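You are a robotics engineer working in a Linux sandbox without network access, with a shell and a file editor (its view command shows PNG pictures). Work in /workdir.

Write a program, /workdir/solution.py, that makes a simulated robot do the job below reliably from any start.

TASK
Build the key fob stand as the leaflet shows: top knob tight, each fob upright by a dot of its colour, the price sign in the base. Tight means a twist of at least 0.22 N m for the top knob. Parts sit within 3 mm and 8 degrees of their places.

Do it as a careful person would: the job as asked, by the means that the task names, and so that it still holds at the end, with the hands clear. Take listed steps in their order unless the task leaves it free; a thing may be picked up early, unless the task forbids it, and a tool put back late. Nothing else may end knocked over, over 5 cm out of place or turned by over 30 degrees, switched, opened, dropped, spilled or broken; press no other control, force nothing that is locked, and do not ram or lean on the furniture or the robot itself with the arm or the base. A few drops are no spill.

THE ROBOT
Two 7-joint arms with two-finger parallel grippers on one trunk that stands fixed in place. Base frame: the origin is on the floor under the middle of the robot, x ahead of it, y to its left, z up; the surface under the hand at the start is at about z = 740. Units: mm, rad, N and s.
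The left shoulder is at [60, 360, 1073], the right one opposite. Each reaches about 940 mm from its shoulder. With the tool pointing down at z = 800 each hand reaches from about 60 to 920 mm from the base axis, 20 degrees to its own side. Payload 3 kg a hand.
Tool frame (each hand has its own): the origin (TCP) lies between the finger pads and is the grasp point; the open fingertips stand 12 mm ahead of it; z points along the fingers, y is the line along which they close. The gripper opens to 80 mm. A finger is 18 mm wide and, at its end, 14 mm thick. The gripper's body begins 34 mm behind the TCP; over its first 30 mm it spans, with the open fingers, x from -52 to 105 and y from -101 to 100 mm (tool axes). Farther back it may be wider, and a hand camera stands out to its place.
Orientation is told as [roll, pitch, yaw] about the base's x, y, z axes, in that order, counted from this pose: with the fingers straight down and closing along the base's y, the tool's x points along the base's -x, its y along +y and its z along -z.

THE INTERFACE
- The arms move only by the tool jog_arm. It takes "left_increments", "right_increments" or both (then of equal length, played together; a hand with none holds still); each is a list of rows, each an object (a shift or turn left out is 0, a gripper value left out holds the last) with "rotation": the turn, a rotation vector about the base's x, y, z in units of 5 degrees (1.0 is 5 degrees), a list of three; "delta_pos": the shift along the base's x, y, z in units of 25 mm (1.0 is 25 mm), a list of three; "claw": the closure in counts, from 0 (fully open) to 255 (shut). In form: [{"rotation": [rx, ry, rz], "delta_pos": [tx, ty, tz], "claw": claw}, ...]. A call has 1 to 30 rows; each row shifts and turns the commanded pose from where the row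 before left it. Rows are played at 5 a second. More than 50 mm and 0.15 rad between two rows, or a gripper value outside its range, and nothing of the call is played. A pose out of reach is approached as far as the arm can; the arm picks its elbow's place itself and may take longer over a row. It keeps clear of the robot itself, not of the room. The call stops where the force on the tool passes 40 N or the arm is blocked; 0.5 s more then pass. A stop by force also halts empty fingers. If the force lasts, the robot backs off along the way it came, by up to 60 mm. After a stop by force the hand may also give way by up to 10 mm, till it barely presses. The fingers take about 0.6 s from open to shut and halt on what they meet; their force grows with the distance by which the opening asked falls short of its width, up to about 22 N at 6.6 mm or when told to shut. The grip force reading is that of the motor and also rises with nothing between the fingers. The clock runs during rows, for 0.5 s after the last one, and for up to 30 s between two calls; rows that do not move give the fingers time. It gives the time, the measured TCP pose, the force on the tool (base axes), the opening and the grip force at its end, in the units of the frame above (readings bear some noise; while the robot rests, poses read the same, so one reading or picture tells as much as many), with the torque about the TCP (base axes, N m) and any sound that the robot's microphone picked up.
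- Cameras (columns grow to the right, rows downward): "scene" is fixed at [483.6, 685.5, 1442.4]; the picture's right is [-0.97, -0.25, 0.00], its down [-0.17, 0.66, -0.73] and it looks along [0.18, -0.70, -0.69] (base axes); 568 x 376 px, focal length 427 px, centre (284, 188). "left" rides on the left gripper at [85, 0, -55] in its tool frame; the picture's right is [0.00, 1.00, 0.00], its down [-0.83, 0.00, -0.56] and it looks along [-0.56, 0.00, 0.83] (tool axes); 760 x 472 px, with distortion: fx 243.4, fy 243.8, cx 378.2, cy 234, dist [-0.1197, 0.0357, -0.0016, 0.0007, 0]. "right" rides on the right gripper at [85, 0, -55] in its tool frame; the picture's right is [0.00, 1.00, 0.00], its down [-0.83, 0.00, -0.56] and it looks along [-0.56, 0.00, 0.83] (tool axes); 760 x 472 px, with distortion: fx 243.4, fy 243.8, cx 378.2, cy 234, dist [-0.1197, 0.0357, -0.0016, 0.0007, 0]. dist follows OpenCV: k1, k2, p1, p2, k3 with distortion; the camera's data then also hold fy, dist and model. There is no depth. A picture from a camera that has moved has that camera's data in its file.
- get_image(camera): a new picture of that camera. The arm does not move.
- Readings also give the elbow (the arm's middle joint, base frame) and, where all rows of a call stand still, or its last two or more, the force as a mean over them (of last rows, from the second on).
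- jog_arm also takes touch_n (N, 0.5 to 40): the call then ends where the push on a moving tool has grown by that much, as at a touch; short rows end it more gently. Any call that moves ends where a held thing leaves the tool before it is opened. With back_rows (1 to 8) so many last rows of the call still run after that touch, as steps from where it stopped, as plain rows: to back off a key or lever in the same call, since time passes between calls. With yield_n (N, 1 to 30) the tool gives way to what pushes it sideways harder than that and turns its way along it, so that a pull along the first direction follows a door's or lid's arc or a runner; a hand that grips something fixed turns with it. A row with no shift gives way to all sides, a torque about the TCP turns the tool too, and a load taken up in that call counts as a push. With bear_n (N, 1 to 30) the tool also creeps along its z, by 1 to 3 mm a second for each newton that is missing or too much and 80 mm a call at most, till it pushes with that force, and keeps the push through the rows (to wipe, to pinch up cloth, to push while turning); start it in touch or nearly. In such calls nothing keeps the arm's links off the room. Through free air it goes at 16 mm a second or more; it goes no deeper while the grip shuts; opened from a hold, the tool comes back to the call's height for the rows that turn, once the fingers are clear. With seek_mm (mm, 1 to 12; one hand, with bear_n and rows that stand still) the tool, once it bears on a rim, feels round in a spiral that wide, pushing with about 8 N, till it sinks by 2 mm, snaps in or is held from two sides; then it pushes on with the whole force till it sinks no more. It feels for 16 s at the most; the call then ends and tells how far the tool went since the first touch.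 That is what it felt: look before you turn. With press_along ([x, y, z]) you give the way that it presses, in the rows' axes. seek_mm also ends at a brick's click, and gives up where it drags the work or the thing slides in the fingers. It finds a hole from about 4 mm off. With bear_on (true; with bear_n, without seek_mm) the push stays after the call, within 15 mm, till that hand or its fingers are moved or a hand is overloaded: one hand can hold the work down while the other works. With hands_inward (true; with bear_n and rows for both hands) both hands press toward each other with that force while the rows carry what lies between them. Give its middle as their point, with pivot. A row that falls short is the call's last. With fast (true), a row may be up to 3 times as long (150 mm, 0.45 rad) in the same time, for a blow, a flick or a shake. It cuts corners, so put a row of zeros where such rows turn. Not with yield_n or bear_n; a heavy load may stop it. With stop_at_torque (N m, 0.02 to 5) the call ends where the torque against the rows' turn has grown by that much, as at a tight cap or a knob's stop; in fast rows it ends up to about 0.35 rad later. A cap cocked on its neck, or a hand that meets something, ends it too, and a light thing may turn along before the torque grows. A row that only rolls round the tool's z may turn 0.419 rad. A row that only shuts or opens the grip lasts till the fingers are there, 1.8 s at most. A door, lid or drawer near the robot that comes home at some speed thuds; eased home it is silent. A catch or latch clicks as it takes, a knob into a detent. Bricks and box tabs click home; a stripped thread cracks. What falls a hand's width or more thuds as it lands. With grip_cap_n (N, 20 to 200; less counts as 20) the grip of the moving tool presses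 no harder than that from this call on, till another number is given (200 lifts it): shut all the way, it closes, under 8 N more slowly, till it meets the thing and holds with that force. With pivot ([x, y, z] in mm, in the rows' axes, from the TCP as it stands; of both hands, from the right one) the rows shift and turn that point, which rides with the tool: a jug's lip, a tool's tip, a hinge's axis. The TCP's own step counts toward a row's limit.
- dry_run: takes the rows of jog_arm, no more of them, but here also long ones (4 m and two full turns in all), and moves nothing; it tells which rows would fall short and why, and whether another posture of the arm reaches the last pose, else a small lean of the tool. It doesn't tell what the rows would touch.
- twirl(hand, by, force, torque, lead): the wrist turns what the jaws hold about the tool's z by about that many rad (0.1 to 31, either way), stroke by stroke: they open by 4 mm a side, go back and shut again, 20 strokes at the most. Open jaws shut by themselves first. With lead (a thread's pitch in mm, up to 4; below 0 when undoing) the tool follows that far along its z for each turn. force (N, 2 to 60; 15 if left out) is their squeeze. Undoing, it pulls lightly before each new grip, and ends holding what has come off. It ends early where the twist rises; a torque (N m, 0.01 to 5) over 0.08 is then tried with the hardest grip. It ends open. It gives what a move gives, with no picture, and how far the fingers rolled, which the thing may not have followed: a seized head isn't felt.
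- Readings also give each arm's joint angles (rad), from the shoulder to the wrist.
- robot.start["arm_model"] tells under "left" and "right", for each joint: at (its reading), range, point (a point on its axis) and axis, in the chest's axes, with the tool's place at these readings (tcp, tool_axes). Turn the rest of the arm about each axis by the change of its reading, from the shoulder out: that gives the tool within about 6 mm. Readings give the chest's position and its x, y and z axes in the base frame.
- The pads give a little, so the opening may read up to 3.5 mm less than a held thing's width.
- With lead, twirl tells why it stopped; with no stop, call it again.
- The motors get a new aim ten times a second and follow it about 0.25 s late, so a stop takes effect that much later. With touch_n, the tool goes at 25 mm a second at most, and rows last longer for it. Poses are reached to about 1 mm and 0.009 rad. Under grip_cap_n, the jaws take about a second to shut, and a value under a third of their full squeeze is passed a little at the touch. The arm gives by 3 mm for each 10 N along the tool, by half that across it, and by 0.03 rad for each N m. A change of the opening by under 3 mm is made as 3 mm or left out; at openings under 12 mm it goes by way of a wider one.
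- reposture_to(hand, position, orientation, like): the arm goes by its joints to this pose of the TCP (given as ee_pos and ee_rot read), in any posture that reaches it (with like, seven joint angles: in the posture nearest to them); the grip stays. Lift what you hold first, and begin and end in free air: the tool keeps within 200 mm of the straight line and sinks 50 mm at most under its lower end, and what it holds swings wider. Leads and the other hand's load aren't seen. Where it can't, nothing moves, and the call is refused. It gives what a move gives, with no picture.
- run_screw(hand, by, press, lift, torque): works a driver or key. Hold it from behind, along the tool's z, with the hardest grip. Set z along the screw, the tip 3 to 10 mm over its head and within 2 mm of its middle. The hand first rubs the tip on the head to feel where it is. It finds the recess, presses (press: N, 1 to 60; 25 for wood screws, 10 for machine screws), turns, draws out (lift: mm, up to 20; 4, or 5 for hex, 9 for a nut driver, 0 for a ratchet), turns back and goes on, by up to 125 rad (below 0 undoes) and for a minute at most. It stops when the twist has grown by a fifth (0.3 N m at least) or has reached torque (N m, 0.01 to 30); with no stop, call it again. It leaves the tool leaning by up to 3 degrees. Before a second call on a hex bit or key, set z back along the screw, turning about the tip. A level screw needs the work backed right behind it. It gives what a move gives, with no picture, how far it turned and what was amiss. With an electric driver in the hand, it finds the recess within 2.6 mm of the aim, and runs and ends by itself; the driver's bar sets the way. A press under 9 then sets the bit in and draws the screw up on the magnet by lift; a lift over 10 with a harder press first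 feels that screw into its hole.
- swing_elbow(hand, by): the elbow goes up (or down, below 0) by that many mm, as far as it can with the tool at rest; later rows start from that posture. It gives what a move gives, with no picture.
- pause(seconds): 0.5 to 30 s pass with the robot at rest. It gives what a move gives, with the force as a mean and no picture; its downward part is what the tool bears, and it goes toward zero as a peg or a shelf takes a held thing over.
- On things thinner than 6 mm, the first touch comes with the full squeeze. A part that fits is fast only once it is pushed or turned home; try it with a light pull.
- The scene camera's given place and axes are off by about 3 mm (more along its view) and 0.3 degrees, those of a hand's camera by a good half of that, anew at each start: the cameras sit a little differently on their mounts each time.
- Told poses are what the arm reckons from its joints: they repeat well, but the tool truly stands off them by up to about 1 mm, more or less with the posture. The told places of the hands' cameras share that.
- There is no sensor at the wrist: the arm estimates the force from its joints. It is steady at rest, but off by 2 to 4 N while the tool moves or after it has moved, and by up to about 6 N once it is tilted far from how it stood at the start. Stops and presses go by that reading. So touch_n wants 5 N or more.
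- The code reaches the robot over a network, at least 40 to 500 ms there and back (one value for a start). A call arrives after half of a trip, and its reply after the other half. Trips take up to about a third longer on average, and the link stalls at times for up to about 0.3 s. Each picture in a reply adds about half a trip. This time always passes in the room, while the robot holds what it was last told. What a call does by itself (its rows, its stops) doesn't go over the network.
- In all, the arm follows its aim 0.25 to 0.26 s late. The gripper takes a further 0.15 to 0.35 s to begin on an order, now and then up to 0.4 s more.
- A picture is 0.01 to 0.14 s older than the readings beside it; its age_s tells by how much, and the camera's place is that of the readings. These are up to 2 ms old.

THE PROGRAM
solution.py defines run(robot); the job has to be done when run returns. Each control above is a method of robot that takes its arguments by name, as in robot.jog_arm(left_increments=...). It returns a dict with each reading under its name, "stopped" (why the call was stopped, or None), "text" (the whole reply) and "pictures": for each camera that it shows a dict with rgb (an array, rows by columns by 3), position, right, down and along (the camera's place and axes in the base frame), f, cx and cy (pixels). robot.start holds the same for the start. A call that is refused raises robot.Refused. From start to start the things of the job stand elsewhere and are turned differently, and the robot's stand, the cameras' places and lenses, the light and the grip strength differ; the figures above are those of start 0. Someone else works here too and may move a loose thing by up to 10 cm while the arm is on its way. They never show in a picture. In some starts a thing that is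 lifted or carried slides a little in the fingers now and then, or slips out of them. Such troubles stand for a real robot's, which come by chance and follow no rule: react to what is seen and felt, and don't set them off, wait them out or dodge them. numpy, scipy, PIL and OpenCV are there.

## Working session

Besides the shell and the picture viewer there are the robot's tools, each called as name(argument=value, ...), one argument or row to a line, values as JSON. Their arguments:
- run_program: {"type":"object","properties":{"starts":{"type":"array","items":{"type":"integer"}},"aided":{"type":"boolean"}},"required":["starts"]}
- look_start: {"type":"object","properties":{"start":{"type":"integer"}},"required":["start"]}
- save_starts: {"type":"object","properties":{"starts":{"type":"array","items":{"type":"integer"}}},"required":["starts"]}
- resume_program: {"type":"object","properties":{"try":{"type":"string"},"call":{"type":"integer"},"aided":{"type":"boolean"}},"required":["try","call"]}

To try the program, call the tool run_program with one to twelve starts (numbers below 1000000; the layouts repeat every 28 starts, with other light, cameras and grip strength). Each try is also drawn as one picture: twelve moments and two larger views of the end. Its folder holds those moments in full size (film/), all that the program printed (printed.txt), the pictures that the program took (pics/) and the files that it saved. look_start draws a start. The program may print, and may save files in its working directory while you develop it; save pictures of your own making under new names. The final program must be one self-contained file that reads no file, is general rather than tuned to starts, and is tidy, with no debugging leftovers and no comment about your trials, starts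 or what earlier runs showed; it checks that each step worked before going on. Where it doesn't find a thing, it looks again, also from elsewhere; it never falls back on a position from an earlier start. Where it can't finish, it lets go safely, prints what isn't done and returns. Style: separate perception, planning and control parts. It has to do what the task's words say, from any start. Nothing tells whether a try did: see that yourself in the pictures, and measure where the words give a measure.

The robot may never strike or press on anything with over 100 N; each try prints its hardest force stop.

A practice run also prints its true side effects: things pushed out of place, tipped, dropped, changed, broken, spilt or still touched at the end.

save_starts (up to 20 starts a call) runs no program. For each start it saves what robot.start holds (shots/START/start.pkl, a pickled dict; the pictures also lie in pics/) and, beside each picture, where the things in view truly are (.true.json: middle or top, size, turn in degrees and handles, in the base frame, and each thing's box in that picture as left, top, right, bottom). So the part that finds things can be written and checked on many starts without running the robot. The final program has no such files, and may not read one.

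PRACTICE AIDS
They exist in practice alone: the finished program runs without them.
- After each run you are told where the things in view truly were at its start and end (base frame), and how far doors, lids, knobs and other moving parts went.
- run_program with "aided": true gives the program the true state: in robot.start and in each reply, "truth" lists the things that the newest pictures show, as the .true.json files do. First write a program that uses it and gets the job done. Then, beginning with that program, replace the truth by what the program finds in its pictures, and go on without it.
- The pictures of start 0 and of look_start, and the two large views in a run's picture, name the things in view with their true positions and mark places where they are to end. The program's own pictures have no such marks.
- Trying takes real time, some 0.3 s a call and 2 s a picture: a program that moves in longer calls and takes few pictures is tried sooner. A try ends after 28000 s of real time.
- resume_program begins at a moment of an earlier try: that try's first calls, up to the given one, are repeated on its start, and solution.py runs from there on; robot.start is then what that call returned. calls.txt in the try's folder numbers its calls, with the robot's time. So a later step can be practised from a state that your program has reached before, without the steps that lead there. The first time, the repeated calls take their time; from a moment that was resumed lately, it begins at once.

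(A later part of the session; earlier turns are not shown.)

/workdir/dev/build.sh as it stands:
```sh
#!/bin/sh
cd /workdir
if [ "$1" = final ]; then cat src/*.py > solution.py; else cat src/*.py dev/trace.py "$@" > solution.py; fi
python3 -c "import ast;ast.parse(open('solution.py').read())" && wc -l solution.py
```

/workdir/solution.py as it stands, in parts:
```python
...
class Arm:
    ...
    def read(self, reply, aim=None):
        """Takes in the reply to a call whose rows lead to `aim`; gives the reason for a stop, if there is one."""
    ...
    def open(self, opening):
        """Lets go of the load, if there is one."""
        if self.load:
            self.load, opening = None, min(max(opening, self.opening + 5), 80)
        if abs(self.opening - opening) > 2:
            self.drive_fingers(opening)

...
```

```bash
cd /workdir && cat src/e_job.py
```

```text
# =============================================================================
# The job
# =============================================================================

PATIENCE = 14           # steps in a row that may seat nothing
KNOB_TORQUE = 0.45      # N m
SURVEY_SPOTS = {"left": ((540, 170), (700, 130), (740, 400), (540, 470)),
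                "right": ((540, -130), (700, -70), (740, -330), (540, -430))}
# Where to feel for a hole, in mm along the part's own axes. Each round begins with a fresh look.
PECKS = (((0, 0), (1, 0), (-1, 0), (0, 0.9), (0, -0.9)),
         ((0, 0), (1.8, 0), (-1.8, 0), (0.9, 0.9), (-0.9, -0.9), (0, 2), (0, -2)),
         ((0, 0), (-0.9, 0.9), (0.9, -0.9), (2.7, 0), (-2.7, 0), (0, 3.3), (0, -3.3)),
         ((2, 2), (-2, 2), (-2, -2), (2, -2), (4, 0), (-4, 0), (0, 4.6), (0, -4.6)))


class Job:
    def __init__(self, robot):
        self.arms = {side: Arm(robot, side) for side in ("left", "right")}
        self.bench = Bench()
        self.planner = Planner(self.bench, {side: arm.shoulder for side, arm in self.arms.items()})
        self.seats = all_seats(self.bench)
        self.seated = {}        # the parts that are in place, each with its seat
        self.lost = []          # things that have to be looked for
        self.found = []         # things that have been looked for since the last part was seated
        self.ways_back = {}     # how to put back each part that has been taken up
        self.knob_tight = False

    @property
    def to_place(self):
        return [part for part in self.bench.parts if part not in self.seated]

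    def free_seats(self, name):
        return [seat for seat in self.seats[name] if seat not in self.seated.values()]

    # ---- the steps of the leaflet ----

    def build(self):
        self.survey()
        most, idle = 0, 0
        while self.to_place or self.lost:
            try:
                self.recover()
                self.next_step()
                if not self.to_place:
                    self.inspect()
            except Setback as setback:
                print(f"Trying again, as {setback}.")
                self.note_lost(setback.lost)
            most, idle = (len(self.seated), 0) if len(self.seated) > most else (most, idle + 1)
            if idle > PATIENCE:
                raise Setback("the work does not get on")

    def next_step(self):
        if self.bench.knob in self.seated and not self.knob_tight:
            return self.tighten_knob()
        for name in dict.fromkeys(part.name for part in self.to_place):
            parts = sorted((part for part in self.to_place if part.name == name), key=lambda part: not part.tipped)
            on_post = parts[0] in self.bench.stack
            actions = [self.bring, self.move_base_for if on_post else self.move_stand_for]
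            if on_post and not parts[0].tipped:
                actions.reverse()
            actions += [self.right_tier, self.drag]
            if any(action(part) for action, part in itertools.product(actions, parts)):
                return
            if on_post:
                break
        if self.to_place:
            self.note_lost(self.bench.base)
            raise Setback(f"no arm can take the {self.to_place[0].name} to its place", self.to_place[0])

    def bring(self, part):
        """Takes a part to its seat or to a better place on the table, if an arm can."""
        seats, on_edge = self.free_seats(part.name), "tier" in part.name and 48 < tilt(part.pose) < 132
        transfer = (on_edge and self.choose(self.planner.letdowns(part))
                    or self.choose(self.planner.transfers(part, seats))
                    or self.choose(self.planner.relays(part, seats)))
        if transfer:
            with self.learning(self.arms[transfer.side], part, transfer.pick_pose(), transfer.place_pose()):
                self.carry_out(self.arms[transfer.side], transfer)
        return bool(transfer)

    def tighten_knob(self):
        base, knob = self.bench.base, self.bench.knob
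        holds = self.planner.knob_holds(levelled(base.pose), (0,))
        if not holds:
            raise Setback("no arm can turn the knob", base)
        side, hold = holds[0]
        arm, pose = self.arms[side], levelled(base.pose) @ hold.pose
        self.reach_for(arm, base, hold)
        tight = any(arm.run_down(knob) and arm.wring(shift(*arm.pose[:3, 3] - pose[:3, 3]) @ pose, KNOB_TORQUE)
                    for _ in range(7))
        base.move_to(shift(*arm.pose[:2, 3] - pose[:2, 3]) @ base.pose)     # the stand goes where the hand drifts
        self.withdraw(arm)
        knob.move_to(self.seated[knob].pose(-KNOB_THREAD))
        if not tight:
            raise Setback("the knob does not come tight")
        self.confirm(arm, knob)
        self.knob_tight = True
        self.measure_stand(arm)

    # ---- looking ----

    def survey(self):
        for height in (325, 290, 360):
            views = []
            for side, arm in self.arms.items():
                self.overhead(arm, tool_pose((*arm.pose[:2, 3], TABLE_Z + height)))
                self.overhead(arm, arm.rest_pose)
            for side, arm in self.arms.items():
                shots = []
                for spot in SURVEY_SPOTS[side]:
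                    self.overhead(arm, tool_pose((*spot, TABLE_Z + height)))
                    shots.append(arm.picture())
                self.overhead(arm, arm.rest_pose)
                arm.camera.calibrate(shots)
                views += [arm.camera.view(*shot) for shot in shots]
            missing = self.bench.survey(views)
            if not missing:
                return
        raise Setback("these are not to be seen: " + ", ".join(thing.name for thing in missing))

    def views_of(self, point, above):
        """Pictures of a point from one side after the other."""
        sides = sorted(self.arms, key=lambda side: length(self.arms[side].shoulder - point))
        for side, aside in itertools.product(sides, (0, 60, -60, 120, -120)):
            arm, pose = self.arms[side], self.planner.viewpoint(side, point, aside, 30, above)
            if self.can_travel(arm, pose):
                self.travel(arm, pose)
                arm.open(80)
                yield arm.look()

    def find(self, body):
        """Looks for a body around the place where it last was, and then from close by."""
        views, around = [], np.r_[body.middle[:2], TABLE_Z]
        # In its seat a part may show too little of its outline, as a sleeve does on wood of its own kind.
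        seats = [self.seated[body]] if body in self.seated else self.seats[body.name] if body.reversible else []
        for view in self.views_of(around, 170):
            views.append(view)
            if len(views) >= 2 and self.bench.search(body, views, around, 200 + 40 * len(views)):
                closer = list(itertools.islice(self.views_of(body.middle, 90), 3)) if body.tipped else []
                if not closer or self.bench.search(body, closer, body.middle, 60):
                    return
            elif len(views) >= 3 and any(self.bench.found_at(body, seat.pose(), views) for seat in seats):
                return
        raise Setback(f"the {body.name} is not to be seen")

    def measure(self, arm, body):
        """Measures a body from where the hand is."""
        view, whole = arm.look(), self.bench.whole_of(body)
        if not self.bench.refine(whole, [view]):
            raise Setback(f"the {whole.name} is not where it was", whole)
        # What sits on another thing may be hidden by its neighbours; it is known well enough from that thing.
        if body is not whole and not self.bench.refine(body, [view]) and body.tipped:
            raise Setback(f"the {body.name} is not where it was", body)
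        return view

    def measure_stand(self, arm):
        self.travel(arm, self.planner.viewpoint(arm.side, self.bench.base.middle))
        self.check_others(self.measure(arm, self.bench.base))

    def inspect(self):
        """Looks the finished stand over from several sides."""
        for view in itertools.islice(self.views_of(self.bench.base.middle, 120), 5):
            self.check_others(view)

    def confirm(self, arm, part):
        """Makes sure that a part sits where it was put."""
        if part in self.bench.stack:
            self.travel(arm, self.planner.viewpoint(arm.side, part.middle))
        for view in itertools.chain([arm.look()], itertools.islice(self.views_of(part.middle, 120), 2)):
            if self.bench.sits(part, view):
                return view
        raise Setback(f"the {part.name} does not sit in its place", part)

    def check_others(self, view):
        """Makes sure that no part in this picture has left its place."""
        for part in self.bench.missing(view):
            if part not in self.found:
                raise Setback(f"the {part.name} has left its place", part)

    # ---- after a setback ----

    @contextmanager
    def learning(self, arm, part, pick, place):
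        """Where the hand is blocked at one of these poses, the planner is told to try another way next time."""
        try:
            yield
        except Setback as setback:
            if isinstance(setback, Blocked):
                self.planner.avoid(arm.side, place if arm.load else pick)
            setback.lost = setback.lost or part
            raise

    def note_lost(self, body):
        for one in (self.bench.whole_of(body), body) if body else ():
            if one not in self.lost:
                self.lost.append(one)

    def recover(self):
        self.free_hands()
        while self.lost:
            body = self.lost[0]
            self.find(body)
            self.found.append(self.lost.pop(0))
            self.seated.pop(body, None)
            for seat in self.free_seats(body.name) if body in self.bench.parts else ():
                if seat.holds(body):
                    self.seated[body] = seat
                    self.bench.set_host(body, seat.host)
            if "tier" in body.name and body.tipped:
                self.find(self.bench.base)      # a falling tier is heavy enough to shift it
        self.knob_tight &= self.bench.knob in self.seated

    def free_hands(self):
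        """Puts what a hand holds back where it came from or, failing that, on a free spot."""
        for arm in self.arms.values():
            transfer = self.ways_back.pop(arm.load, None)
            if arm.load in self.bench.parts and not transfer:
                self.note_lost(arm.load)
                transfer = self.planner.way_down(arm.side, arm.load, Hold(arm.grip, round(arm.load_width)))
            if transfer:
                with self.learning(arm, arm.load, arm.aim, transfer.place_pose()):
                    arm.follow(self.planner.carry_route(transfer, arm.aim))
                    self.insert(arm, transfer)
        self.lower_loads()

    def lower_loads(self):
        """Sets what a hand holds straight down on whatever is under it."""
        for arm in self.arms.values():
            if arm.load:
                self.note_lost(arm.load)
                arm.feel(raised(arm.aim, TABLE_Z - 4 - arm.load.surface(8)[:, 2].min()), 4, 14)
                arm.open(min(arm.opening + FINGER_ROOM, 80))
                self.withdraw(arm)

    # ---- moving about ----

    def overhead(self, arm, pose):
        if not arm.is_at(pose):
            arm.move([pose])

    def route(self, arm, pose):
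        return self.planner.route(arm.side, arm.aim, pose, arm.opening)

    def make_way_for(self, arm):
        """Sends the other arm to rest, and this one too if it has got into an awkward posture."""
        for other in sorted(self.arms.values(), key=lambda other: other is arm):
            if other is not arm or other.swivel > 55 or other.bent_over:
                self.send_to_rest(other)

    def send_to_rest(self, arm):
        """With its wrist bent over backwards, an arm has to go to some other pose high up, and on by its joints."""
        detours = [tool_pose((*spot, arm.rest_pose[2, 3]), 0, pitch)
                   for pitch in (-60, -45, 0) for spot in (arm.pose[:2, 3], *SURVEY_SPOTS[arm.side])]
        ways = (self.route(arm, pose) for pose in [arm.rest_pose, *detours])
        way = [] if arm.is_at(arm.rest_pose) else next(filter(arm.can_follow, ways), None)
        if way is None:
            arm.struggle_up()
        else:
            arm.move(way)
        if arm.swivel > 22 or not arm.is_at(arm.rest_pose):
            with suppress(Setback):
                arm.unwind()
        if not arm.is_at(arm.rest_pose):
            raise Blocked(f"the {arm.side} arm does not get to its rest")

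    def travel(self, arm, pose):
        self.make_way_for(arm)
        arm.move(self.route(arm, pose))

    def can_travel(self, arm, pose, *further):
        self.make_way_for(arm)
        return arm.can_follow([*self.route(arm, pose), *further])

    def withdraw(self, arm):
        arm.move([self.planner.hover(arm.aim, arm.opening)], 15)

    # ---- handling the parts ----

    def choose(self, transfers):
        """The first of these transfers that the robot says it can follow."""
        for transfer in transfers[:12]:
            arm, pick, place = self.arms[transfer.side], transfer.pick_pose(), transfer.place_pose()
            way = self.planner.carry_route(transfer, raised(pick, self.planner.lift(transfer.part)))
            if self.can_travel(arm, pick) and self.can_travel(arm, pick, *way, place, raised(place, 55)):
                return transfer
        return None

    def carry_out(self, arm, transfer):
        part, seat = transfer.part, transfer.seat
        if transfer.hides_seat:
            self.travel(arm, transfer.ready_pose())
            self.measure(arm, seat.host)
        self.reach_for(arm, part, transfer.hold)
        self.deliver(arm, transfer)
        if seat.host:
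            view = self.confirm(arm, part)
            self.seated[part], self.found = seat, []
            self.check_others(view)
        elif not seat.steady:
            self.note_lost(part)

    def deliver(self, arm, transfer):
        """Shuts the fingers on the part, takes it to its seat and leaves it there."""
        part = transfer.part
        lifted = raised(arm.aim, self.planner.lift(part))
        way = self.planner.carry_route(transfer, lifted)
        self.ways_back[part] = self.planner.way_back(transfer)
        arm.grasp(part, transfer.hold)
        self.bench.set_host(part, None)
        arm.move([lifted], 6)
        arm.follow(way)
        self.insert(arm, transfer)

    def reach_for(self, arm, body, hold):
        """Brings the open fingers around a body, after a look at it from just above."""
        self.travel(arm, self.planner.hover(body.pose @ hold.pose, hold.opening, arm.opening))
        arm.open(hold.opening)
        self.check_others(self.measure(arm, body))
        pose = (body.pose if body.tipped else levelled(body.pose)) @ hold.pose
        arm.move([raised(pose, arm.aim[2, 3] - pose[2, 3])])
        if hold.shallow:
            left = arm.feel(raised(pose, -3), 1.5) - 3
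            body.move_to(raised(body.pose, left + TIP_CLEARANCE))
            arm.move([raised(arm.aim, TIP_CLEARANCE)])
        else:
            left = arm.feel(pose, 5, 9)
        if left > 3:
            self.withdraw(arm)
            raise Blocked(f"something is in the way of the fingers at the {body.name}", body)

    def take_aim(self, arm, transfer):
        """Measures the seat, if the load leaves it in view, and how the load sits in the fingers."""
        part = transfer.part
        view = arm.look() if transfer.hides_seat else self.measure(arm, transfer.seat.host)
        grip = self.bench.grip_seen(part, view, arm.grip)
        if grip is None:
            self.ways_back.pop(part, None)
            raise Setback(f"the {part.name} has shifted in the fingers")
        arm.carry(part, grip)

    def engage(self, arm, transfer):
        """Lowers the load, feeling about for the hole if need be; gives the tool's pose for the seated part."""
        seat = transfer.seat
        for pecks in PECKS:
            if seat.host:
                self.take_aim(arm, transfer)
            ready, rim = arm.aim, 0.0
            for peck in pecks:
                seated = seat.pose() @ transfer.twin @ shift(*peck) @ arm.grip
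                arm.move([raised(seated, arm.aim[2, 3] - seated[2, 3])])
                left = arm.feel(raised(seated, seat.entry - 12 if seat.slides else -3),
                                1.5 if transfer.hold.shallow else 3)
                if left < max(7, min(rim - 3, 11)) or not seat.entry:
                    return seated
                rim = left
                arm.play([raised(arm.aim, 4)])
            arm.move([ready], 6)
        raise Blocked(f"the {transfer.part.name} does not go into its place", transfer.part)

    def insert(self, arm, transfer):
        """Sets the load in its seat and lets go."""
        part, seat = transfer.part, transfer.seat
        seated = self.engage(arm, transfer)
        if seat.slides:
            arm.feel(raised(seated, transfer.drop), 5, 9)
        arm.open(transfer.hold.opening)
        arm.follow(arm.path(seat.way_out, 5))
        part.move_to(righted(part, seat.pose() @ transfer.twin))
        self.bench.set_host(part, seat.host)
        self.withdraw(arm)

    # ---- parts that the fingers cannot get around ----

    def drag(self, part):
        """Presses the shut fingers on a lying part and pulls it to a better place, if there is one."""
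        for side, hold, pull in self.planner.drags(part, self.free_seats(part.name))[:12]:
            arm, press = self.arms[side], part.pose @ hold.pose
            if self.can_travel(arm, press, shift(*pull) @ press):
                with self.learning(arm, part, press, press):
                    self.reach_for(arm, part, hold)
                self.note_lost(part)
                part.move_to(shift(*pull) @ part.pose)
                arm.wipe(pull)
                self.withdraw(arm)
                return True
        return False

    def right_tier(self, tier):
        """Turns a tier over where it lies, if it is upside down and there is room."""
        for _, side, up, down in self.planner.turnovers(tier)[:60:3] if "tier" in tier.name and tier.overturned else ():
            arm, way = self.arms[side], up.low_way() + up.steep_way()[-1:] + down.low_way()[::-1]
            if self.can_travel(arm, *way):
                with self.learning(arm, tier, way[0], way[-1]):
                    self.reach_for(arm, tier, Hold(inverse(tier.pose) @ way[0], 80, shallow=True))
                    self.note_lost(tier)
                    self.turn_over(arm, tier, up, down)
                return True
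        return False

    def turn_over(self, arm, tier, up, down):
        """Stands a tier on its edge, takes a deeper hold of it, and lets it down on its other face."""
        rim, steep_way = Hold(down.grip(4), DISC_THICKNESS), up.steep_way()
        transfer = Transfer(0, arm.side, tier, down.deep_hold(), down.seat(), np.eye(4))
        arm.follow(arm.path([raised(pose, 1) for pose in up.low_way()], 5))
        tier.move_to(arm.pose @ inverse(rim.pose))
        arm.grasp(tier, rim)
        arm.follow(arm.path(steep_way, 8))
        arm.open(DISC_THICKNESS + 6)
        arm.feel(transfer.pick_pose(), 4)
        self.deliver(arm, transfer)

    # ---- handling the stand ----

    def move_base_for(self, part):
        """Moves the base by its post, if that makes the rest of the stack easier."""
        base, stack = self.bench.base, self.bench.stack
        spot = self.planner.better_spot(stack[stack.index(part):])
        if spot is None:
            return False
        goal = shift(*(spot - base.pose[:2, 3])) @ base.pose
        return self.move_stand(goal, self.planner.post_holds(goal))

    def move_stand_for(self, part):
        """Moves and turns the stand by its knob, if that brings the part or its seat within reach."""
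        names = dict.fromkeys(other.name for other in [part, *self.to_place])
        goal = self.planner.stand_goal(part, [self.free_seats(name) for name in names])
        return goal is not None and self.move_stand(goal, self.planner.knob_holds(goal))

    def move_stand(self, goal, holds):
        """Uses the first of these holds that the robot says it can follow, if there is one."""
        for side, hold in holds[:12]:
            arm, pick, place = self.arms[side], levelled(self.bench.base.pose) @ hold.pose, goal @ hold.pose
            if self.can_travel(arm, pick, raised(place, 25)):
                with self.learning(arm, self.bench.base, pick, place):
                    self.shift_stand(arm, hold, goal)
                return True
            self.planner.avoid(side, place)
        return False

    def shift_stand(self, arm, hold, goal):
        """Lifts the stand a little and sets it down at the goal."""
        base = self.bench.base
        self.reach_for(arm, base, hold)
        height, unladen = arm.pose[2, 3], arm.weight
        arm.grasp(base, hold)
        end = goal @ arm.grip
        end = raised(end, height - end[2, 3])
        arm.move([raised(arm.aim, STAND_LIFT + 3)], 10)
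        if arm.weight > unladen + 4:    # else it has not come up with the hand
            arm.ferry(raised(end, STAND_LIFT + 3))
        arm.feel(raised(arm.aim, -STAND_LIFT - 6), 3, 14)
        arm.open(hold.opening)
        base.move_to(raised(levelled(base.pose), goal[2, 3] - base.pose[2, 3]))
        self.withdraw(arm)
        self.measure_stand(arm)

    def finish(self):
        """Lets go of everything and takes the hands clear."""
        for step in (self.free_hands, self.lower_loads, *[lambda: self.make_way_for(None)] * 2):
            try:
                step()
            except Setback as setback:
                print(f"On the way out, {setback}.")


def run(robot):
    job = Job(robot)
    try:
        job.build()
    except Setback as setback:
        print(f"Stopped, as {setback}.")
    job.finish()
    undone = [f"{part.name} not in place" for part in job.bench.parts if part in job.to_place + job.lost]
    undone += ["knob not tight"] * (not job.knob_tight)
    print("Not done: " + ", ".join(undone) + "." if undone else "The key fob stand is built.")
```

```bash
cd /workdir && python3 dev/lint.py; dev/build.sh final; wc solution.py; grep -n "open(\|pickle\|trace\|imwrite\|np.save\|np.load\|truth" solution.py | grep -v "arm.open\|self.open" | head; head -40 solution.py; python3 -c "import ast;ast.parse(open('solution.py').read())" && cp solution.py tmp/final_070.py
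```

```text
ARITY 1119 lean_of(poses).apply(unit((flange - self.shoulder) * (1, 1, 0)))
ARITY 1146 lean.inv().apply(-pose[:3, 0])
undefined set()
foreign attributes Refused T __annotations__ accumulate all any append argmax argmin as_matrix as_rotvec astype copy default_rng extend fromkeys get inv items join max min permutation pop ravel repeat reshape reverse shape solve sum svd tolist transpose
long []
2488 solution.py
  2488  14717 127680 solution.py
1966:    def open(self, opening):
"""Builds the key fob stand of the leaflet with two arms and their hand cameras.

Sections: geometry, model of the parts, perception, planning, control, the job.
Lengths are in mm, angles in degrees, poses are 4 x 4 matrices in the base frame.
"""
import itertools
from contextlib import contextmanager, suppress
from dataclasses import dataclass, field, replace
from functools import cached_property, lru_cache

import cv2
import numpy as np
from scipy import ndimage
from scipy.spatial.transform import Rotation

# =============================================================================
# Geometry
# =============================================================================

UP = np.array([0.0, 0.0, 1.0])


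def shift(x=0.0, y=0.0, z=0.0):
    pose = np.eye(4)
    pose[:3, 3] = x, y, z
    return pose


def turn(axis, angle):
    i, j = {"x": (1, 2), "y": (2, 0), "z": (0, 1)}[axis]
    cos, sin = np.cos(np.radians(angle)), np.sin(np.radians(angle))
    pose = np.eye(4)
    pose[[i, i, j, j], [i, j, i, j]] = cos, -sin, sin, cos
    return pose


def motion(step):
    """The pose for a shift (first three numbers) and a rotation vector (last three)."""
    pose = shift(*step[:3])
    pose[:3, :3] = Rotation.from_rotvec(step[3:], degrees=True).as_matrix()
```

run_program(
  starts=[236,237,238,239,240,241,242,243,244,245,246,247],
)

```text
start 236: the program ran to its end; ended at 1072 s after 539 calls; force stops 0; side effects: none; picture: runs/070_start236/film.png
truly, at the start (base frame, mm): stand base middle [646.0, -130.0, 847.0], turned -108.0 degrees; short sleeve middle [635.0, -2.0, 750.0], turned 63.0 degrees; long sleeve middle [536.0, 156.0, 767.0], turned 151.0 degrees; orange sleeve middle [529.0, 70.0, 762.0], turned -125.0 degrees; large tier middle [718.0, 159.0, 755.0], turned 164.0 degrees; small tier middle [699.0, -318.0, 755.0], turned -111.0 degrees; red key fob middle [483.0, -269.0, 778.0], turned -101.0 degrees; blue key fob middle [471.0, -330.0, 778.0], turned -101.0 degrees; red key fob middle [522.0, -276.0, 778.0], turned -101.0 degrees; blue key fob middle [511.0, -337.0, 778.0], turned -101.0 degrees; red key fob middle [561.0, -283.0, 778.0], turned -101.0 degrees; blue key fob middle [550.0, -344.0, 778.0], turned -101.0 degrees; red key fob middle [601.0, -291.0, 778.0], turned -101.0 degrees; blue key fob middle [589.0, -352.0, 778.0], turned -101.0 degrees; green key fob middle [460.0, -390.0, 778.0], turned -101.0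 degrees; green key fob middle [499.0, -398.0, 778.0], turned -101.0 degrees
truly, at the end (base frame, mm): stand base middle [698.0, -126.0, 847.0], turned 41.0 degrees; long sleeve middle [679.0, -102.0, 841.0], turned -65.0 degrees; orange sleeve middle [678.0, -103.0, 920.0], turned 20.0 degrees; large tier middle [678.0, -102.0, 799.0], turned -50.0 degrees; small tier middle [678.0, -102.0, 883.0], turned 40.0 degrees; red key fob middle [620.0, -151.0, 822.0], turned -50.0 degrees; blue key fob middle [754.0, -108.0, 822.0], turned 86.0 degrees; red key fob middle [736.0, -53.0, 822.0], turned -49.0 degrees; blue key fob middle [672.0, -178.0, 822.0], turned -5.0 degrees; red key fob middle [727.0, -161.0, 822.0], turned 40.0 degrees; blue key fob middle [685.0, -26.0, 822.0], turned -4.0 degrees; red key fob middle [629.0, -44.0, 822.0], turned -140.0 degrees; blue key fob middle [602.0, -96.0, 822.0], turned 85.0 degrees; green key fob middle [652.0, -72.0, 906.0], turned -141.0 degrees; green key fob middle [709.0, -77.0, 906.0], turned -50.0 degrees; green key fob middle [647.0, -128.0, 906.0], turned 130.0 degrees
The key fob stand is built.

start 237: the program ran to its end; ended at 1169 s after 521 calls; force stops 0; side effects: none; picture: runs/070_start237/film.png
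truly, at the start (base frame, mm): stand base middle [730.0, 114.0, 847.0], turned -90.0 degrees; short sleeve middle [538.0, 440.0, 750.0], turned 177.0 degrees; long sleeve middle [536.0, 242.0, 767.0], turned 36.0 degrees; orange sleeve middle [565.0, 3.0, 762.0], turned -139.0 degrees; large tier middle [734.0, 426.0, 755.0], turned -122.0 degrees; small tier middle [845.0, -50.0, 755.0], turned -81.0 degrees; red key fob middle [578.0, -80.0, 778.0], turned -84.0 degrees; blue key fob middle [584.0, -141.0, 778.0], turned -84.0 degrees; red key fob middle [618.0, -75.0, 778.0], turned -84.0 degrees; blue key fob middle [624.0, -137.0, 778.0], turned -84.0 degrees; red key fob middle [657.0, -71.0, 778.0], turned -84.0 degrees; blue key fob middle [664.0, -133.0, 778.0], turned -84.0 degrees; red key fob middle [697.0, -67.0, 778.0], turned -84.0 degrees; blue key fob middle [704.0, -129.0, 778.0], turned -84.0 degrees; green key fob middle [591.0, -203.0, 778.0], turned -84.0 degrees; green key fob middle [631.0, -199.0, 778.0], turned -84.0 degrees
truly, at the end (base frame, mm): stand base middle [664.0, 98.0, 847.0], turned 28.0 degrees; long sleeve middle [650.0, 124.0, 841.0], turned 165.0 degrees; orange sleeve middle [650.0, 123.0, 920.0], turned -20.0 degrees; large tier middle [649.0, 124.0, 799.0], turned 29.0 degrees; small tier middle [650.0, 124.0, 883.0], turned 28.0 degrees; red key fob middle [583.0, 87.0, 822.0], turned -61.0 degrees; blue key fob middle [628.0, 51.0, 822.0], turned -16.0 degrees; red key fob middle [716.0, 160.0, 822.0], turned -62.0 degrees; blue key fob middle [671.0, 197.0, 822.0], turned -16.0 degrees; red key fob middle [685.0, 57.0, 822.0], turned -151.0 degrees; blue key fob middle [722.0, 103.0, 822.0], turned -106.0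 degrees; red key fob middle [612.0, 191.0, 822.0], turned 29.0 degrees; blue key fob middle [576.0, 145.0, 822.0], turned 74.0 degrees; green key fob middle [668.0, 88.0, 906.0], turned 28.0 degrees; green key fob middle [631.0, 159.0, 906.0], turned -152.0 degrees; green key fob middle [615.0, 105.0, 906.0], turned -63.0 degrees
The key fob stand is built.

start 238: the program ran to its end; ended at 1394 s after 626 calls; force stops 0; side effects: none; picture: runs/070_start238/film.png
truly, at the start (base frame, mm): stand base middle [687.0, 302.0, 847.0], turned -75.0 degrees; short sleeve middle [545.0, 146.0, 750.0], turned -157.0 degrees; long sleeve middle [497.0, 405.0, 767.0], turned -42.0 degrees; orange sleeve middle [482.0, 560.0, 762.0], turned -94.0 degrees; large tier middle [688.0, 574.0, 755.0], turned -103.0 degrees; small tier middle [803.0, 145.0, 755.0], turned 136.0 degrees; red key fob middle [584.0, 80.0, 778.0], turned -78.0 degrees; blue key fob middle [597.0, 19.0, 778.0], turned -78.0 degrees; red key fob middle [623.0, 88.0, 778.0], turned -78.0 degrees; blue key fob middle [636.0, 28.0, 778.0], turned -78.0 degrees; red key fob middle [662.0, 97.0, 778.0], turned -78.0 degrees; blue key fob middle [675.0, 36.0, 778.0], turned -78.0 degrees; red key fob middle [701.0, 105.0, 778.0], turned -78.0 degrees; blue key fob middle [714.0, 44.0, 778.0], turned -78.0 degrees; green key fob middle [610.0, -41.0, 778.0], turned -78.0 degrees; green key fob middle [649.0, -33.0, 778.0], turned -78.0 degrees
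truly, at the end (base frame, mm): stand base middle [685.0, 317.0, 847.0], turned -106.0 degrees; long sleeve middle [714.0, 309.0, 841.0], turned -17.0 degrees; orange sleeve middle [714.0, 309.0, 920.0], turned -121.0 degrees; large tier middle [714.0, 309.0, 799.0], turned -106.0 degrees; small tier middle [714.0, 309.0, 883.0], turned 74.0 degrees; red key fob middle [736.0, 382.0, 822.0], turned 164.0 degrees; blue key fob middle [751.0, 242.0, 822.0], turned 29.0 degrees; red key fob middle [641.0, 330.0, 822.0], turned 74.0 degrees; blue key fob middle [647.0, 273.0, 822.0], turned 118.0 degrees; red key fob middle [693.0, 235.0, 822.0], turned -16.0 degrees; blue key fob middle [780.0, 345.0, 822.0], turned -61.0 degrees; red key fob middle [787.0, 288.0, 822.0], turned -106.0 degrees; blue key fob middle [677.0, 376.0, 822.0], turned -151.0 degrees; green key fob middle [725.0, 348.0, 906.0], turned 163.0 degrees; green key fob middle [702.0, 271.0, 906.0], turned -17.0 degrees; green key fob middle [675.0, 320.0, 906.0], turned -107.0 degrees
Trying again, as the long sleeve has slipped from the fingers.
Trying again, as the red fob has slipped from the fingers.
Trying again, as the blue fob has slipped from the fingers.
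Trying again, as the blue fob is not where it was.
The key fob stand is built.

start 239: the program ran to its end; ended at 1131 s after 527 calls; force stops 0; side effects: none; picture: runs/070_start239/film.png
truly, at the start (base frame, mm): stand base middle [735.0, 83.0, 847.0], turned 32.0 degrees; short sleeve middle [564.0, 134.0, 750.0], turned -26.0 degrees; long sleeve middle [543.0, 352.0, 767.0], turned 96.0 degrees; orange sleeve middle [808.0, 249.0, 762.0], turned -84.0 degrees; large tier middle [729.0, 429.0, 755.0], turned 160.0 degrees; small tier middle [915.0, -172.0, 755.0], turned 161.0 degrees; red key fob middle [563.0, -74.0, 778.0], turned -90.0 degrees; blue key fob middle [563.0, -136.0, 778.0], turned -90.0 degrees; red key fob middle [603.0, -74.0, 778.0], turned -90.0 degrees; blue key fob middle [603.0, -136.0, 778.0], turned -90.0 degrees; red key fob middle [643.0, -74.0, 778.0], turned -90.0 degrees; blue key fob middle [643.0, -136.0, 778.0], turned -90.0 degrees; red key fob middle [683.0, -74.0, 778.0], turned -90.0 degrees; blue key fob middle [683.0, -136.0, 778.0], turned -90.0 degrees; green key fob middle [564.0, -198.0, 778.0], turned -90.0 degrees; green key fob middle [604.0, -198.0, 778.0], turned -90.0 degrees
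truly, at the end (base frame, mm): stand base middle [619.0, 114.0, 847.0], turned -57.0 degrees; long sleeve middle [644.0, 130.0, 841.0], turned 5.0 degrees; orange sleeve middle [644.0, 131.0, 920.0], turned -171.0 degrees; large tier middle [644.0, 130.0, 799.0], turned 33.0 degrees; small tier middle [644.0, 130.0, 883.0], turned 33.0 degrees; red key fob middle [603.0, 195.0, 822.0], turned -147.0 degrees; blue key fob middle [628.0, 56.0, 822.0], turned 168.0 degrees; red key fob middle [708.0, 172.0, 822.0], turned 122.0 degrees; blue key fob middle [660.0, 205.0, 822.0], turned 168.0 degrees; red key fob middle [685.0, 66.0, 822.0], turned -147.0 degrees; blue key fob middle [570.0, 147.0, 822.0], turned 77.0 degrees; red key fob middle [580.0, 89.0, 822.0], turned -57.0 degrees; blue key fob middle [719.0, 115.0, 822.0], turned 78.0 degrees; green key fob middle [678.0, 153.0, 906.0], turned 122.0 degrees; green key fob middle [622.0, 164.0, 906.0], turned -146.0 degrees; green key fob middle [611.0, 109.0, 906.0], turned -58.0 degrees
Trying again, as the blue fob has slipped from the fingers.
The key fob stand is built.

start 240: the program ran to its end; ended at 1302 s after 610 calls; force stops 0; side effects: none; picture: runs/070_start240/film.png
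truly, at the start (base frame, mm): stand base middle [724.0, 226.0, 847.0], turned -85.0 degrees; short sleeve middle [547.0, 489.0, 750.0], turned 99.0 degrees; long sleeve middle [563.0, 239.0, 767.0], turned 143.0 degrees; orange sleeve middle [500.0, 555.0, 762.0], turned 150.0 degrees; large tier middle [771.0, 523.0, 755.0], turned -142.0 degrees; small tier middle [816.0, 64.0, 755.0], turned 3.0 degrees; red key fob middle [569.0, 21.0, 778.0], turned -84.0 degrees; blue key fob middle [575.0, -41.0, 778.0], turned -84.0 degrees; red key fob middle [608.0, 25.0, 778.0], turned -84.0 degrees; blue key fob middle [614.0, -37.0, 778.0], turned -84.0 degrees; red key fob middle [648.0, 29.0, 778.0], turned -84.0 degrees; blue key fob middle [654.0, -33.0, 778.0], turned -84.0 degrees; red key fob middle [688.0, 32.0, 778.0], turned -84.0 degrees; blue key fob middle [694.0, -29.0, 778.0], turned -84.0 degrees; green key fob middle [581.0, -103.0, 778.0], turned -84.0 degrees; green key fob middle [621.0, -99.0, 778.0], turned -84.0 degrees
truly, at the end (base frame, mm): stand base middle [627.0, 256.0, 847.0], turned -162.0 degrees; long sleeve middle [636.0, 227.0, 841.0], turned 69.0 degrees; orange sleeve middle [636.0, 227.0, 920.0], turned 77.0 degrees; large tier middle [636.0, 227.0, 799.0], turned 108.0 degrees; small tier middle [636.0, 227.0, 883.0], turned 17.0 degrees; red key fob middle [709.0, 250.0, 822.0], turned 108.0 degrees; blue key fob middle [671.0, 294.0, 822.0], turned 152.0 degrees; red key fob middle [613.0, 299.0, 822.0], turned 19.0 degrees; blue key fob middle [568.0, 262.0, 822.0], turned 63.0 degrees; red key fob middle [564.0, 203.0, 822.0], turned -72.0 degrees; blue key fob middle [601.0, 159.0, 822.0], turned 153.0 degrees;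 red key fob middle [659.0, 154.0, 822.0], turned 18.0 degrees; blue key fob middle [704.0, 191.0, 822.0], turned 62.0 degrees; green key fob middle [624.0, 265.0, 906.0], turned -163.0 degrees; green key fob middle [674.0, 238.0, 906.0], turned 107.0 degrees; green key fob middle [597.0, 214.0, 906.0], turned -73.0 degrees
Trying again, as the red fob has slipped from the fingers.
Trying again, as the blue fob has slipped from the fingers.
The key fob stand is built.

start 241: the program ran to its end; ended at 1076 s after 479 calls; force stops 1, the hardest at 40 N; side effects: none; picture: runs/070_start241/film.png
truly, at the start (base frame, mm): stand base middle [737.0, 7.0, 847.0], turned 109.0 degrees; short sleeve middle [548.0, -36.0, 750.0], turned 165.0 degrees; long sleeve middle [570.0, 108.0, 767.0], turned -160.0 degrees; orange sleeve middle [616.0, 268.0, 762.0], turned -90.0 degrees; large tier middle [773.0, 289.0, 755.0], turned -23.0 degrees; small tier middle [837.0, -181.0, 755.0], turned 97.0 degrees; red key fob middle [565.0, -188.0, 778.0], turned -87.0 degrees; blue key fob middle [568.0, -250.0, 778.0], turned -87.0 degrees; red key fob middle [605.0, -186.0, 778.0], turned -87.0 degrees; blue key fob middle [608.0, -248.0, 778.0], turned -87.0 degrees; red key fob middle [645.0, -184.0, 778.0], turned -87.0 degrees; blue key fob middle [648.0, -246.0, 778.0], turned -87.0 degrees; red key fob middle [685.0, -182.0, 778.0], turned -87.0 degrees; blue key fob middle [688.0, -243.0, 778.0], turned -87.0 degrees; green key fob middle [571.0, -312.0, 778.0], turned -87.0 degrees; green key fob middle [611.0, -310.0, 778.0], turned -87.0 degrees
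truly, at the end (base frame, mm): stand base middle [666.0, 33.0, 847.0], turned -132.0 degrees; long sleeve middle [689.0, 13.0, 841.0], turned -42.0 degrees; orange sleeve middle [688.0, 13.0, 920.0], turned 32.0 degrees; large tier middle [688.0, 14.0, 799.0], turned 137.0 degrees; small tier middle [688.0, 13.0, 883.0], turned -132.0 degrees; red key fob middle [636.0, -42.0, 822.0], turned -43.0 degrees; blue key fob middle [691.0, -62.0, 822.0], turned 2.0 degrees; red key fob middle [744.0, -38.0, 822.0], turned 47.0 degrees; blue key fob middle [764.0, 17.0, 822.0], turned -88.0 degrees; red key fob middle [741.0, 69.0, 822.0], turned -43.0 degrees; blue key fob middle [612.0, 11.0, 822.0], turned 91.0 degrees; red key fob middle [632.0, 65.0, 822.0], turned 47.0 degrees; blue key fob middle [685.0, 89.0, 822.0], turned 2.0 degrees; green key fob middle [715.0, 43.0, 906.0], turned 138.0 degrees; green key fob middle [658.0, 39.0, 906.0], turned 47.0 degrees; green key fob middle [717.0, -14.0, 906.0], turned -132.0 degrees
The key fob stand is built.

start 242: the program ran to its end; ended at 1329 s after 555 calls; force stops 0; side effects: none; picture: runs/070_start242/film.png
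truly, at the start (base frame, mm): stand base middle [778.0, 102.0, 847.0], turned -88.0 degrees; short sleeve middle [593.0, 161.0, 750.0], turned 170.0 degrees; long sleeve middle [603.0, 52.0, 767.0], turned -55.0 degrees; orange sleeve middle [852.0, 249.0, 762.0], turned 157.0 degrees; large tier middle [807.0, 425.0, 755.0], turned -60.0 degrees; small tier middle [856.0, -76.0, 755.0], turned -84.0 degrees; red key fob middle [619.0, -69.0, 778.0], turned -90.0 degrees; blue key fob middle [619.0, -131.0, 778.0], turned -90.0 degrees; red key fob middle [659.0, -69.0, 778.0], turned -90.0 degrees; blue key fob middle [659.0, -131.0, 778.0], turned -90.0 degrees; red key fob middle [699.0, -69.0, 778.0], turned -90.0 degrees; blue key fob middle [699.0, -131.0, 778.0], turned -90.0 degrees; red key fob middle [739.0, -69.0, 778.0], turned -90.0 degrees; blue key fob middle [739.0, -131.0, 778.0], turned -90.0 degrees; green key fob middle [619.0, -193.0, 778.0], turned -90.0 degrees; green key fob middle [659.0, -193.0, 778.0], turned -90.0 degrees
truly, at the end (base frame, mm): stand base middle [695.0, 100.0, 847.0], turned 15.0 degrees; long sleeve middle [687.0, 129.0, 841.0], turned 19.0 degrees; orange sleeve middle [688.0, 128.0, 920.0], turned -97.0 degrees; large tier middle [688.0, 129.0, 799.0], turned 14.0 degrees; small tier middle [687.0, 129.0, 883.0], turned 14.0 degrees; red key fob middle [614.0, 109.0, 822.0], turned -76.0 degrees; blue key fob middle [649.0, 63.0, 822.0], turned -31.0 degrees; red key fob middle [761.0, 148.0, 822.0], turned -76.0 degrees; blue key fob middle [753.0, 91.0, 822.0], turned -121.0 degrees; red key fob middle [707.0, 55.0, 822.0], turned -166.0 degrees; blue key fob middle [727.0, 195.0, 822.0], turned -30.0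 degrees; red key fob middle [669.0, 203.0, 822.0], turned -166.0 degrees; blue key fob middle [622.0, 168.0, 822.0], turned -121.0 degrees; green key fob middle [697.0, 90.0, 906.0], turned 14.0 degrees; green key fob middle [677.0, 167.0, 906.0], turned -165.0 degrees; green key fob middle [726.0, 139.0, 906.0], turned -76.0 degrees
The key fob stand is built.

start 243: the program ran to its end; ended at 1604 s after 647 calls; force stops 0; side effects: none; picture: runs/070_start243/film.png
truly, at the start (base frame, mm): stand base middle [639.0, -68.0, 847.0], turned -106.0 degrees; short sleeve middle [600.0, -184.0, 750.0], turned -147.0 degrees; long sleeve middle [603.0, 133.0, 767.0], turned -50.0 degrees; orange sleeve middle [591.0, 209.0, 762.0], turned 178.0 degrees; large tier middle [798.0, 200.0, 755.0], turned 99.0 degrees; small tier middle [761.0, -454.0, 755.0], turned 56.0 degrees; red key fob middle [500.0, -224.0, 778.0], turned -103.0 degrees; blue key fob middle [487.0, -284.0, 778.0], turned -103.0 degrees; red key fob middle [539.0, -233.0, 778.0], turned -103.0 degrees; blue key fob middle [526.0, -293.0, 778.0], turned -103.0 degrees; red key fob middle [578.0, -242.0, 778.0], turned -103.0 degrees; blue key fob middle [565.0, -302.0, 778.0], turned -103.0 degrees; red key fob middle [617.0, -251.0, 778.0], turned -103.0 degrees; blue key fob middle [604.0, -311.0, 778.0], turned -103.0 degrees; green key fob middle [473.0, -345.0, 778.0], turned -103.0 degrees; green key fob middle [512.0, -354.0, 778.0], turned -103.0 degrees
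truly, at the end (base frame, mm): stand base middle [668.0, -82.0, 847.0], turned 2.0 degrees; long sleeve middle [667.0, -52.0, 841.0], turned 56.0 degrees; orange sleeve middle [666.0, -52.0, 920.0], turned -76.0 degrees; large tier middle [667.0, -52.0, 799.0], turned -178.0 degrees; small tier middle [667.0, -52.0, 883.0], turned -179.0 degrees; red key fob middle [591.0, -55.0, 822.0], turned -88.0 degrees; blue key fob middle [615.0, -108.0, 822.0], turned -43.0 degrees; red key fob middle [743.0, -50.0, 822.0], turned -88.0 degrees; blue key fob middle [723.0, -104.0, 822.0], turned -133.0 degrees; red key fob middle [670.0, -128.0, 822.0], turned 2.0 degrees; red key fob middle [665.0, 24.0, 822.0], turned 2.0 degrees; blue key fob middle [612.0, 0.0, 822.0], turned 45.0 degrees; green key fob middle [668.0, -92.0, 906.0], turned 2.0 degrees; green key fob middle [706.0, -51.0, 906.0], turned 92.0 degrees; green key fob middle [665.0, -12.0, 906.0], turned 1.0 degrees; green key fob middle [626.0, -53.0, 906.0], turned 92.0 degrees
Trying again, as the red fob has slipped from the fingers.
Trying again, as the sign has slipped from the fingers.
Trying again, as the sign has slipped from the fingers.
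The key fob stand is built.

start 244: the program ran to its end; ended at 1067 s after 481 calls; force stops 0; side effects: none; picture: runs/070_start244/film.png
truly, at the start (base frame, mm): stand base middle [700.0, 8.0, 847.0], turned -84.0 degrees; short sleeve middle [633.0, -124.0, 750.0], turned 98.0 degrees; long sleeve middle [730.0, -127.0, 767.0], turned 153.0 degrees; orange sleeve middle [643.0, 173.0, 762.0], turned -126.0 degrees; large tier middle [810.0, 239.0, 755.0], turned 178.0 degrees; small tier middle [843.0, -168.0, 755.0], turned 77.0 degrees; red key fob middle [605.0, -199.0, 778.0], turned -87.0 degrees; blue key fob middle [608.0, -261.0, 778.0], turned -87.0 degrees; red key fob middle [645.0, -197.0, 778.0], turned -87.0 degrees; blue key fob middle [647.0, -259.0, 778.0], turned -87.0 degrees; red key fob middle [685.0, -195.0, 778.0], turned -87.0 degrees; blue key fob middle [687.0, -257.0, 778.0], turned -87.0 degrees; red key fob middle [725.0, -193.0, 778.0], turned -87.0 degrees; blue key fob middle [727.0, -255.0, 778.0], turned -87.0 degrees; green key fob middle [610.0, -323.0, 778.0], turned -87.0 degrees; green key fob middle [650.0, -321.0, 778.0], turned -87.0 degrees
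truly, at the end (base frame, mm): stand base middle [675.0, 8.0, 847.0], turned -99.0 degrees; long sleeve middle [705.0, 3.0, 841.0], turned 146.0 degrees; orange sleeve middle [705.0, 4.0, 920.0], turned -136.0 degrees; large tier middle [705.0, 3.0, 799.0], turned 171.0 degrees; small tier middle [705.0, 3.0, 883.0], turned 81.0 degrees; red key fob middle [716.0, 78.0, 822.0], turned 171.0 degrees; blue key fob middle [750.0, -58.0, 822.0], turned 36.0 degrees; red key fob middle [694.0, -72.0, 822.0], turned 172.0 degrees; blue key fob middle [766.0, 48.0, 822.0], turned -53.0 degrees; red key fob middle [629.0, 14.0, 822.0], turned -99.0 degrees; blue key fob middle [643.0, -42.0, 822.0], turned 127.0 degrees; red key fob middle [780.0, -9.0, 822.0], turned -99.0 degrees; blue key fob middle [660.0, 64.0, 822.0], turned 36.0 degrees; green key fob middle [665.0, 9.0, 906.0], turned -98.0 degrees; green key fob middle [744.0, -3.0, 906.0], turned -99.0 degrees; green key fob middle [711.0, 43.0, 906.0], turned -9.0 degrees
The key fob stand is built.

start 245: the program ran to its end; ended at 1371 s after 609 calls; force stops 0; side effects: none; picture: runs/070_start245/film.png
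truly, at the start (base frame, mm): stand base middle [791.0, -99.0, 847.0], turned -96.0 degrees; short sleeve middle [639.0, -4.0, 750.0], turned 144.0 degrees; long sleeve middle [724.0, 86.0, 767.0], turned 41.0 degrees; orange sleeve middle [879.0, 16.0, 762.0], turned 51.0 degrees; large tier middle [909.0, 209.0, 755.0], turned -31.0 degrees; small tier middle [865.0, -258.0, 755.0], turned -100.0 degrees; red key fob middle [629.0, -256.0, 778.0], turned -96.0 degrees; blue key fob middle [623.0, -317.0, 778.0], turned -96.0 degrees; red key fob middle [669.0, -260.0, 778.0], turned -96.0 degrees; blue key fob middle [662.0, -321.0, 778.0], turned -96.0 degrees; red key fob middle [709.0, -264.0, 778.0], turned -96.0 degrees; blue key fob middle [702.0, -326.0, 778.0], turned -96.0 degrees; red key fob middle [748.0, -268.0, 778.0], turned -96.0 degrees; blue key fob middle [742.0, -330.0, 778.0], turned -96.0 degrees; green key fob middle [616.0, -379.0, 778.0], turned -96.0 degrees; green key fob middle [656.0, -383.0, 778.0], turned -96.0 degrees
truly, at the end (base frame, mm): stand base middle [716.0, 50.0, 847.0], turned -96.0 degrees; long sleeve middle [747.0, 47.0, 841.0], turned 37.0 degrees; orange sleeve middle [747.0, 47.0, 920.0], turned 121.0 degrees; large tier middle [746.0, 47.0, 799.0], turned -96.0 degrees; small tier middle [747.0, 47.0, 883.0], turned -96.0 degrees; red key fob middle [753.0, 123.0, 822.0], turned 175.0 degrees; blue key fob middle [688.0, -1.0, 822.0], turned -51.0 degrees; red key fob middle [739.0, -29.0, 822.0], turned 175.0 degrees; blue key fob middle [795.0, -11.0, 822.0], turned -141.0 degrees; red key fob middle [671.0, 54.0, 822.0], turned 84.0 degrees; blue key fob middle [698.0, 106.0, 822.0], turned 39.0 degrees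; red key fob middle [822.0, 40.0, 822.0], turned -96.0 degrees; blue key fob middle [805.0, 95.0, 822.0], turned -51.0 degrees; green key fob middle [750.0, 87.0, 906.0], turned 174.0 degrees; green key fob middle [786.0, 43.0, 906.0], turned -96.0 degrees; green key fob middle [743.0, 8.0, 906.0], turned 175.0 degrees
Trying again, as the short sleeve is not where it was.
Trying again, as the large tier has slipped from the fingers.
Trying again, as no arm can take the orange sleeve to its place.
Trying again, as the holder is not where it was.
The key fob stand is built.

start 246: the program ran to its end; ended at 1091 s after 488 calls; force stops 0; side effects: none; picture: runs/070_start246/film.png
truly, at the start (base frame, mm): stand base middle [669.0, 203.0, 847.0], turned -77.0 degrees; short sleeve middle [571.0, 296.0, 750.0], turned -155.0 degrees; long sleeve middle [532.0, 117.0, 767.0], turned -107.0 degrees; orange sleeve middle [821.0, 214.0, 762.0], turned -22.0 degrees; large tier middle [625.0, 486.0, 755.0], turned -65.0 degrees; small tier middle [792.0, 80.0, 755.0], turned 101.0 degrees; red key fob middle [568.0, 1.0, 778.0], turned -77.0 degrees; blue key fob middle [583.0, -59.0, 778.0], turned -77.0 degrees; red key fob middle [607.0, 11.0, 778.0], turned -77.0 degrees; blue key fob middle [621.0, -50.0, 778.0], turned -77.0 degrees; red key fob middle [646.0, 20.0, 778.0], turned -77.0 degrees; blue key fob middle [660.0, -40.0, 778.0], turned -77.0 degrees; red key fob middle [685.0, 29.0, 778.0], turned -77.0 degrees; blue key fob middle [699.0, -31.0, 778.0], turned -77.0 degrees; green key fob middle [597.0, -119.0, 778.0], turned -77.0 degrees; green key fob middle [636.0, -110.0, 778.0], turned -77.0 degrees
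truly, at the end (base frame, mm): stand base middle [558.0, 285.0, 847.0], turned -77.0 degrees; long sleeve middle [588.0, 292.0, 841.0], turned -116.0 degrees; orange sleeve middle [587.0, 292.0, 920.0], turned -24.0 degrees; large tier middle [587.0, 292.0, 799.0], turned -76.0 degrees; small tier middle [587.0, 292.0, 883.0], turned 103.0 degrees; red key fob middle [569.0, 366.0, 822.0], turned -166.0 degrees; blue key fob middle [626.0, 358.0, 822.0], turned 148.0 degrees; red key fob middle [661.0, 310.0, 822.0], turned -76.0 degrees; blue key fob middle [652.0, 253.0, 822.0], turned 58.0 degrees; red key fob middle [605.0, 218.0, 822.0], turned -166.0 degrees; blue key fob middle [547.0, 227.0, 822.0], turned 148.0 degrees; red key fob middle [513.0, 275.0, 822.0], turned -76.0 degrees; blue key fob middle [522.0, 332.0, 822.0], turned -121.0 degrees; green key fob middle [577.0, 331.0, 906.0], turned -167.0 degrees; green key fob middle [626.0, 302.0, 906.0], turned 103.0 degrees; green key fob middle [548.0, 283.0, 906.0], turned 103.0 degrees
Trying again, as the orange sleeve is not where it was.
The key fob stand is built.

start 247: the program ran to its end; ended at 1160 s after 510 calls; force stops 0; side effects: none; picture: runs/070_start247/film.png
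truly, at the start (base frame, mm): stand base middle [660.0, 15.0, 847.0], turned -111.0 degrees; short sleeve middle [631.0, 306.0, 750.0], turned 103.0 degrees; long sleeve middle [513.0, 163.0, 767.0], turned -58.0 degrees; orange sleeve middle [625.0, 214.0, 762.0], turned 21.0 degrees; large tier middle [817.0, 232.0, 755.0], turned 8.0 degrees; small tier middle [756.0, -256.0, 755.0], turned 163.0 degrees; red key fob middle [487.0, -81.0, 778.0], turned -105.0 degrees; blue key fob middle [472.0, -141.0, 778.0], turned -105.0 degrees; red key fob middle [526.0, -91.0, 778.0], turned -105.0 degrees; blue key fob middle [510.0, -151.0, 778.0], turned -105.0 degrees; red key fob middle [565.0, -101.0, 778.0], turned -105.0 degrees; blue key fob middle [549.0, -161.0, 778.0], turned -105.0 degrees; red key fob middle [603.0, -112.0, 778.0], turned -105.0 degrees; blue key fob middle [588.0, -171.0, 778.0], turned -105.0 degrees; green key fob middle [456.0, -201.0, 778.0], turned -105.0 degrees; green key fob middle [494.0, -211.0, 778.0], turned -105.0 degrees
truly, at the end (base frame, mm): stand base middle [677.0, 99.0, 847.0], turned 143.0 degrees; long sleeve middle [658.0, 76.0, 841.0], turned -170.0 degrees; orange sleeve middle [660.0, 75.0, 920.0], turned -84.0 degrees; large tier middle [659.0, 75.0, 799.0], turned -127.0 degrees; small tier middle [659.0, 75.0, 883.0], turned 53.0 degrees; red key fob middle [706.0, 135.0, 822.0], turned 142.0 degrees; blue key fob middle [735.0, 86.0, 822.0], turned 98.0 degrees; red key fob middle [720.0, 29.0, 822.0], turned -127.0 degrees; blue key fob middle [584.0, 65.0, 822.0], turned 98.0 degrees; red key fob middle [599.0, 121.0, 822.0], turned -128.0 degrees; blue key fob middle [650.0, 150.0, 822.0], turned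 8.0 degrees; red key fob middle [613.0, 14.0, 822.0], turned 143.0 degrees; blue key fob middle [669.0, -1.0, 822.0], turned -172.0 degrees; green key fob middle [684.0, 107.0, 906.0], turned 143.0 degrees; green key fob middle [635.0, 43.0, 906.0], turned -38.0 degrees; green key fob middle [627.0, 99.0, 906.0], turned -127.0 degrees
Trying again, as the orange sleeve is not where it was.
Trying again, as the right arm has not got to its aim (out of reach).
The key fob stand is built.
```

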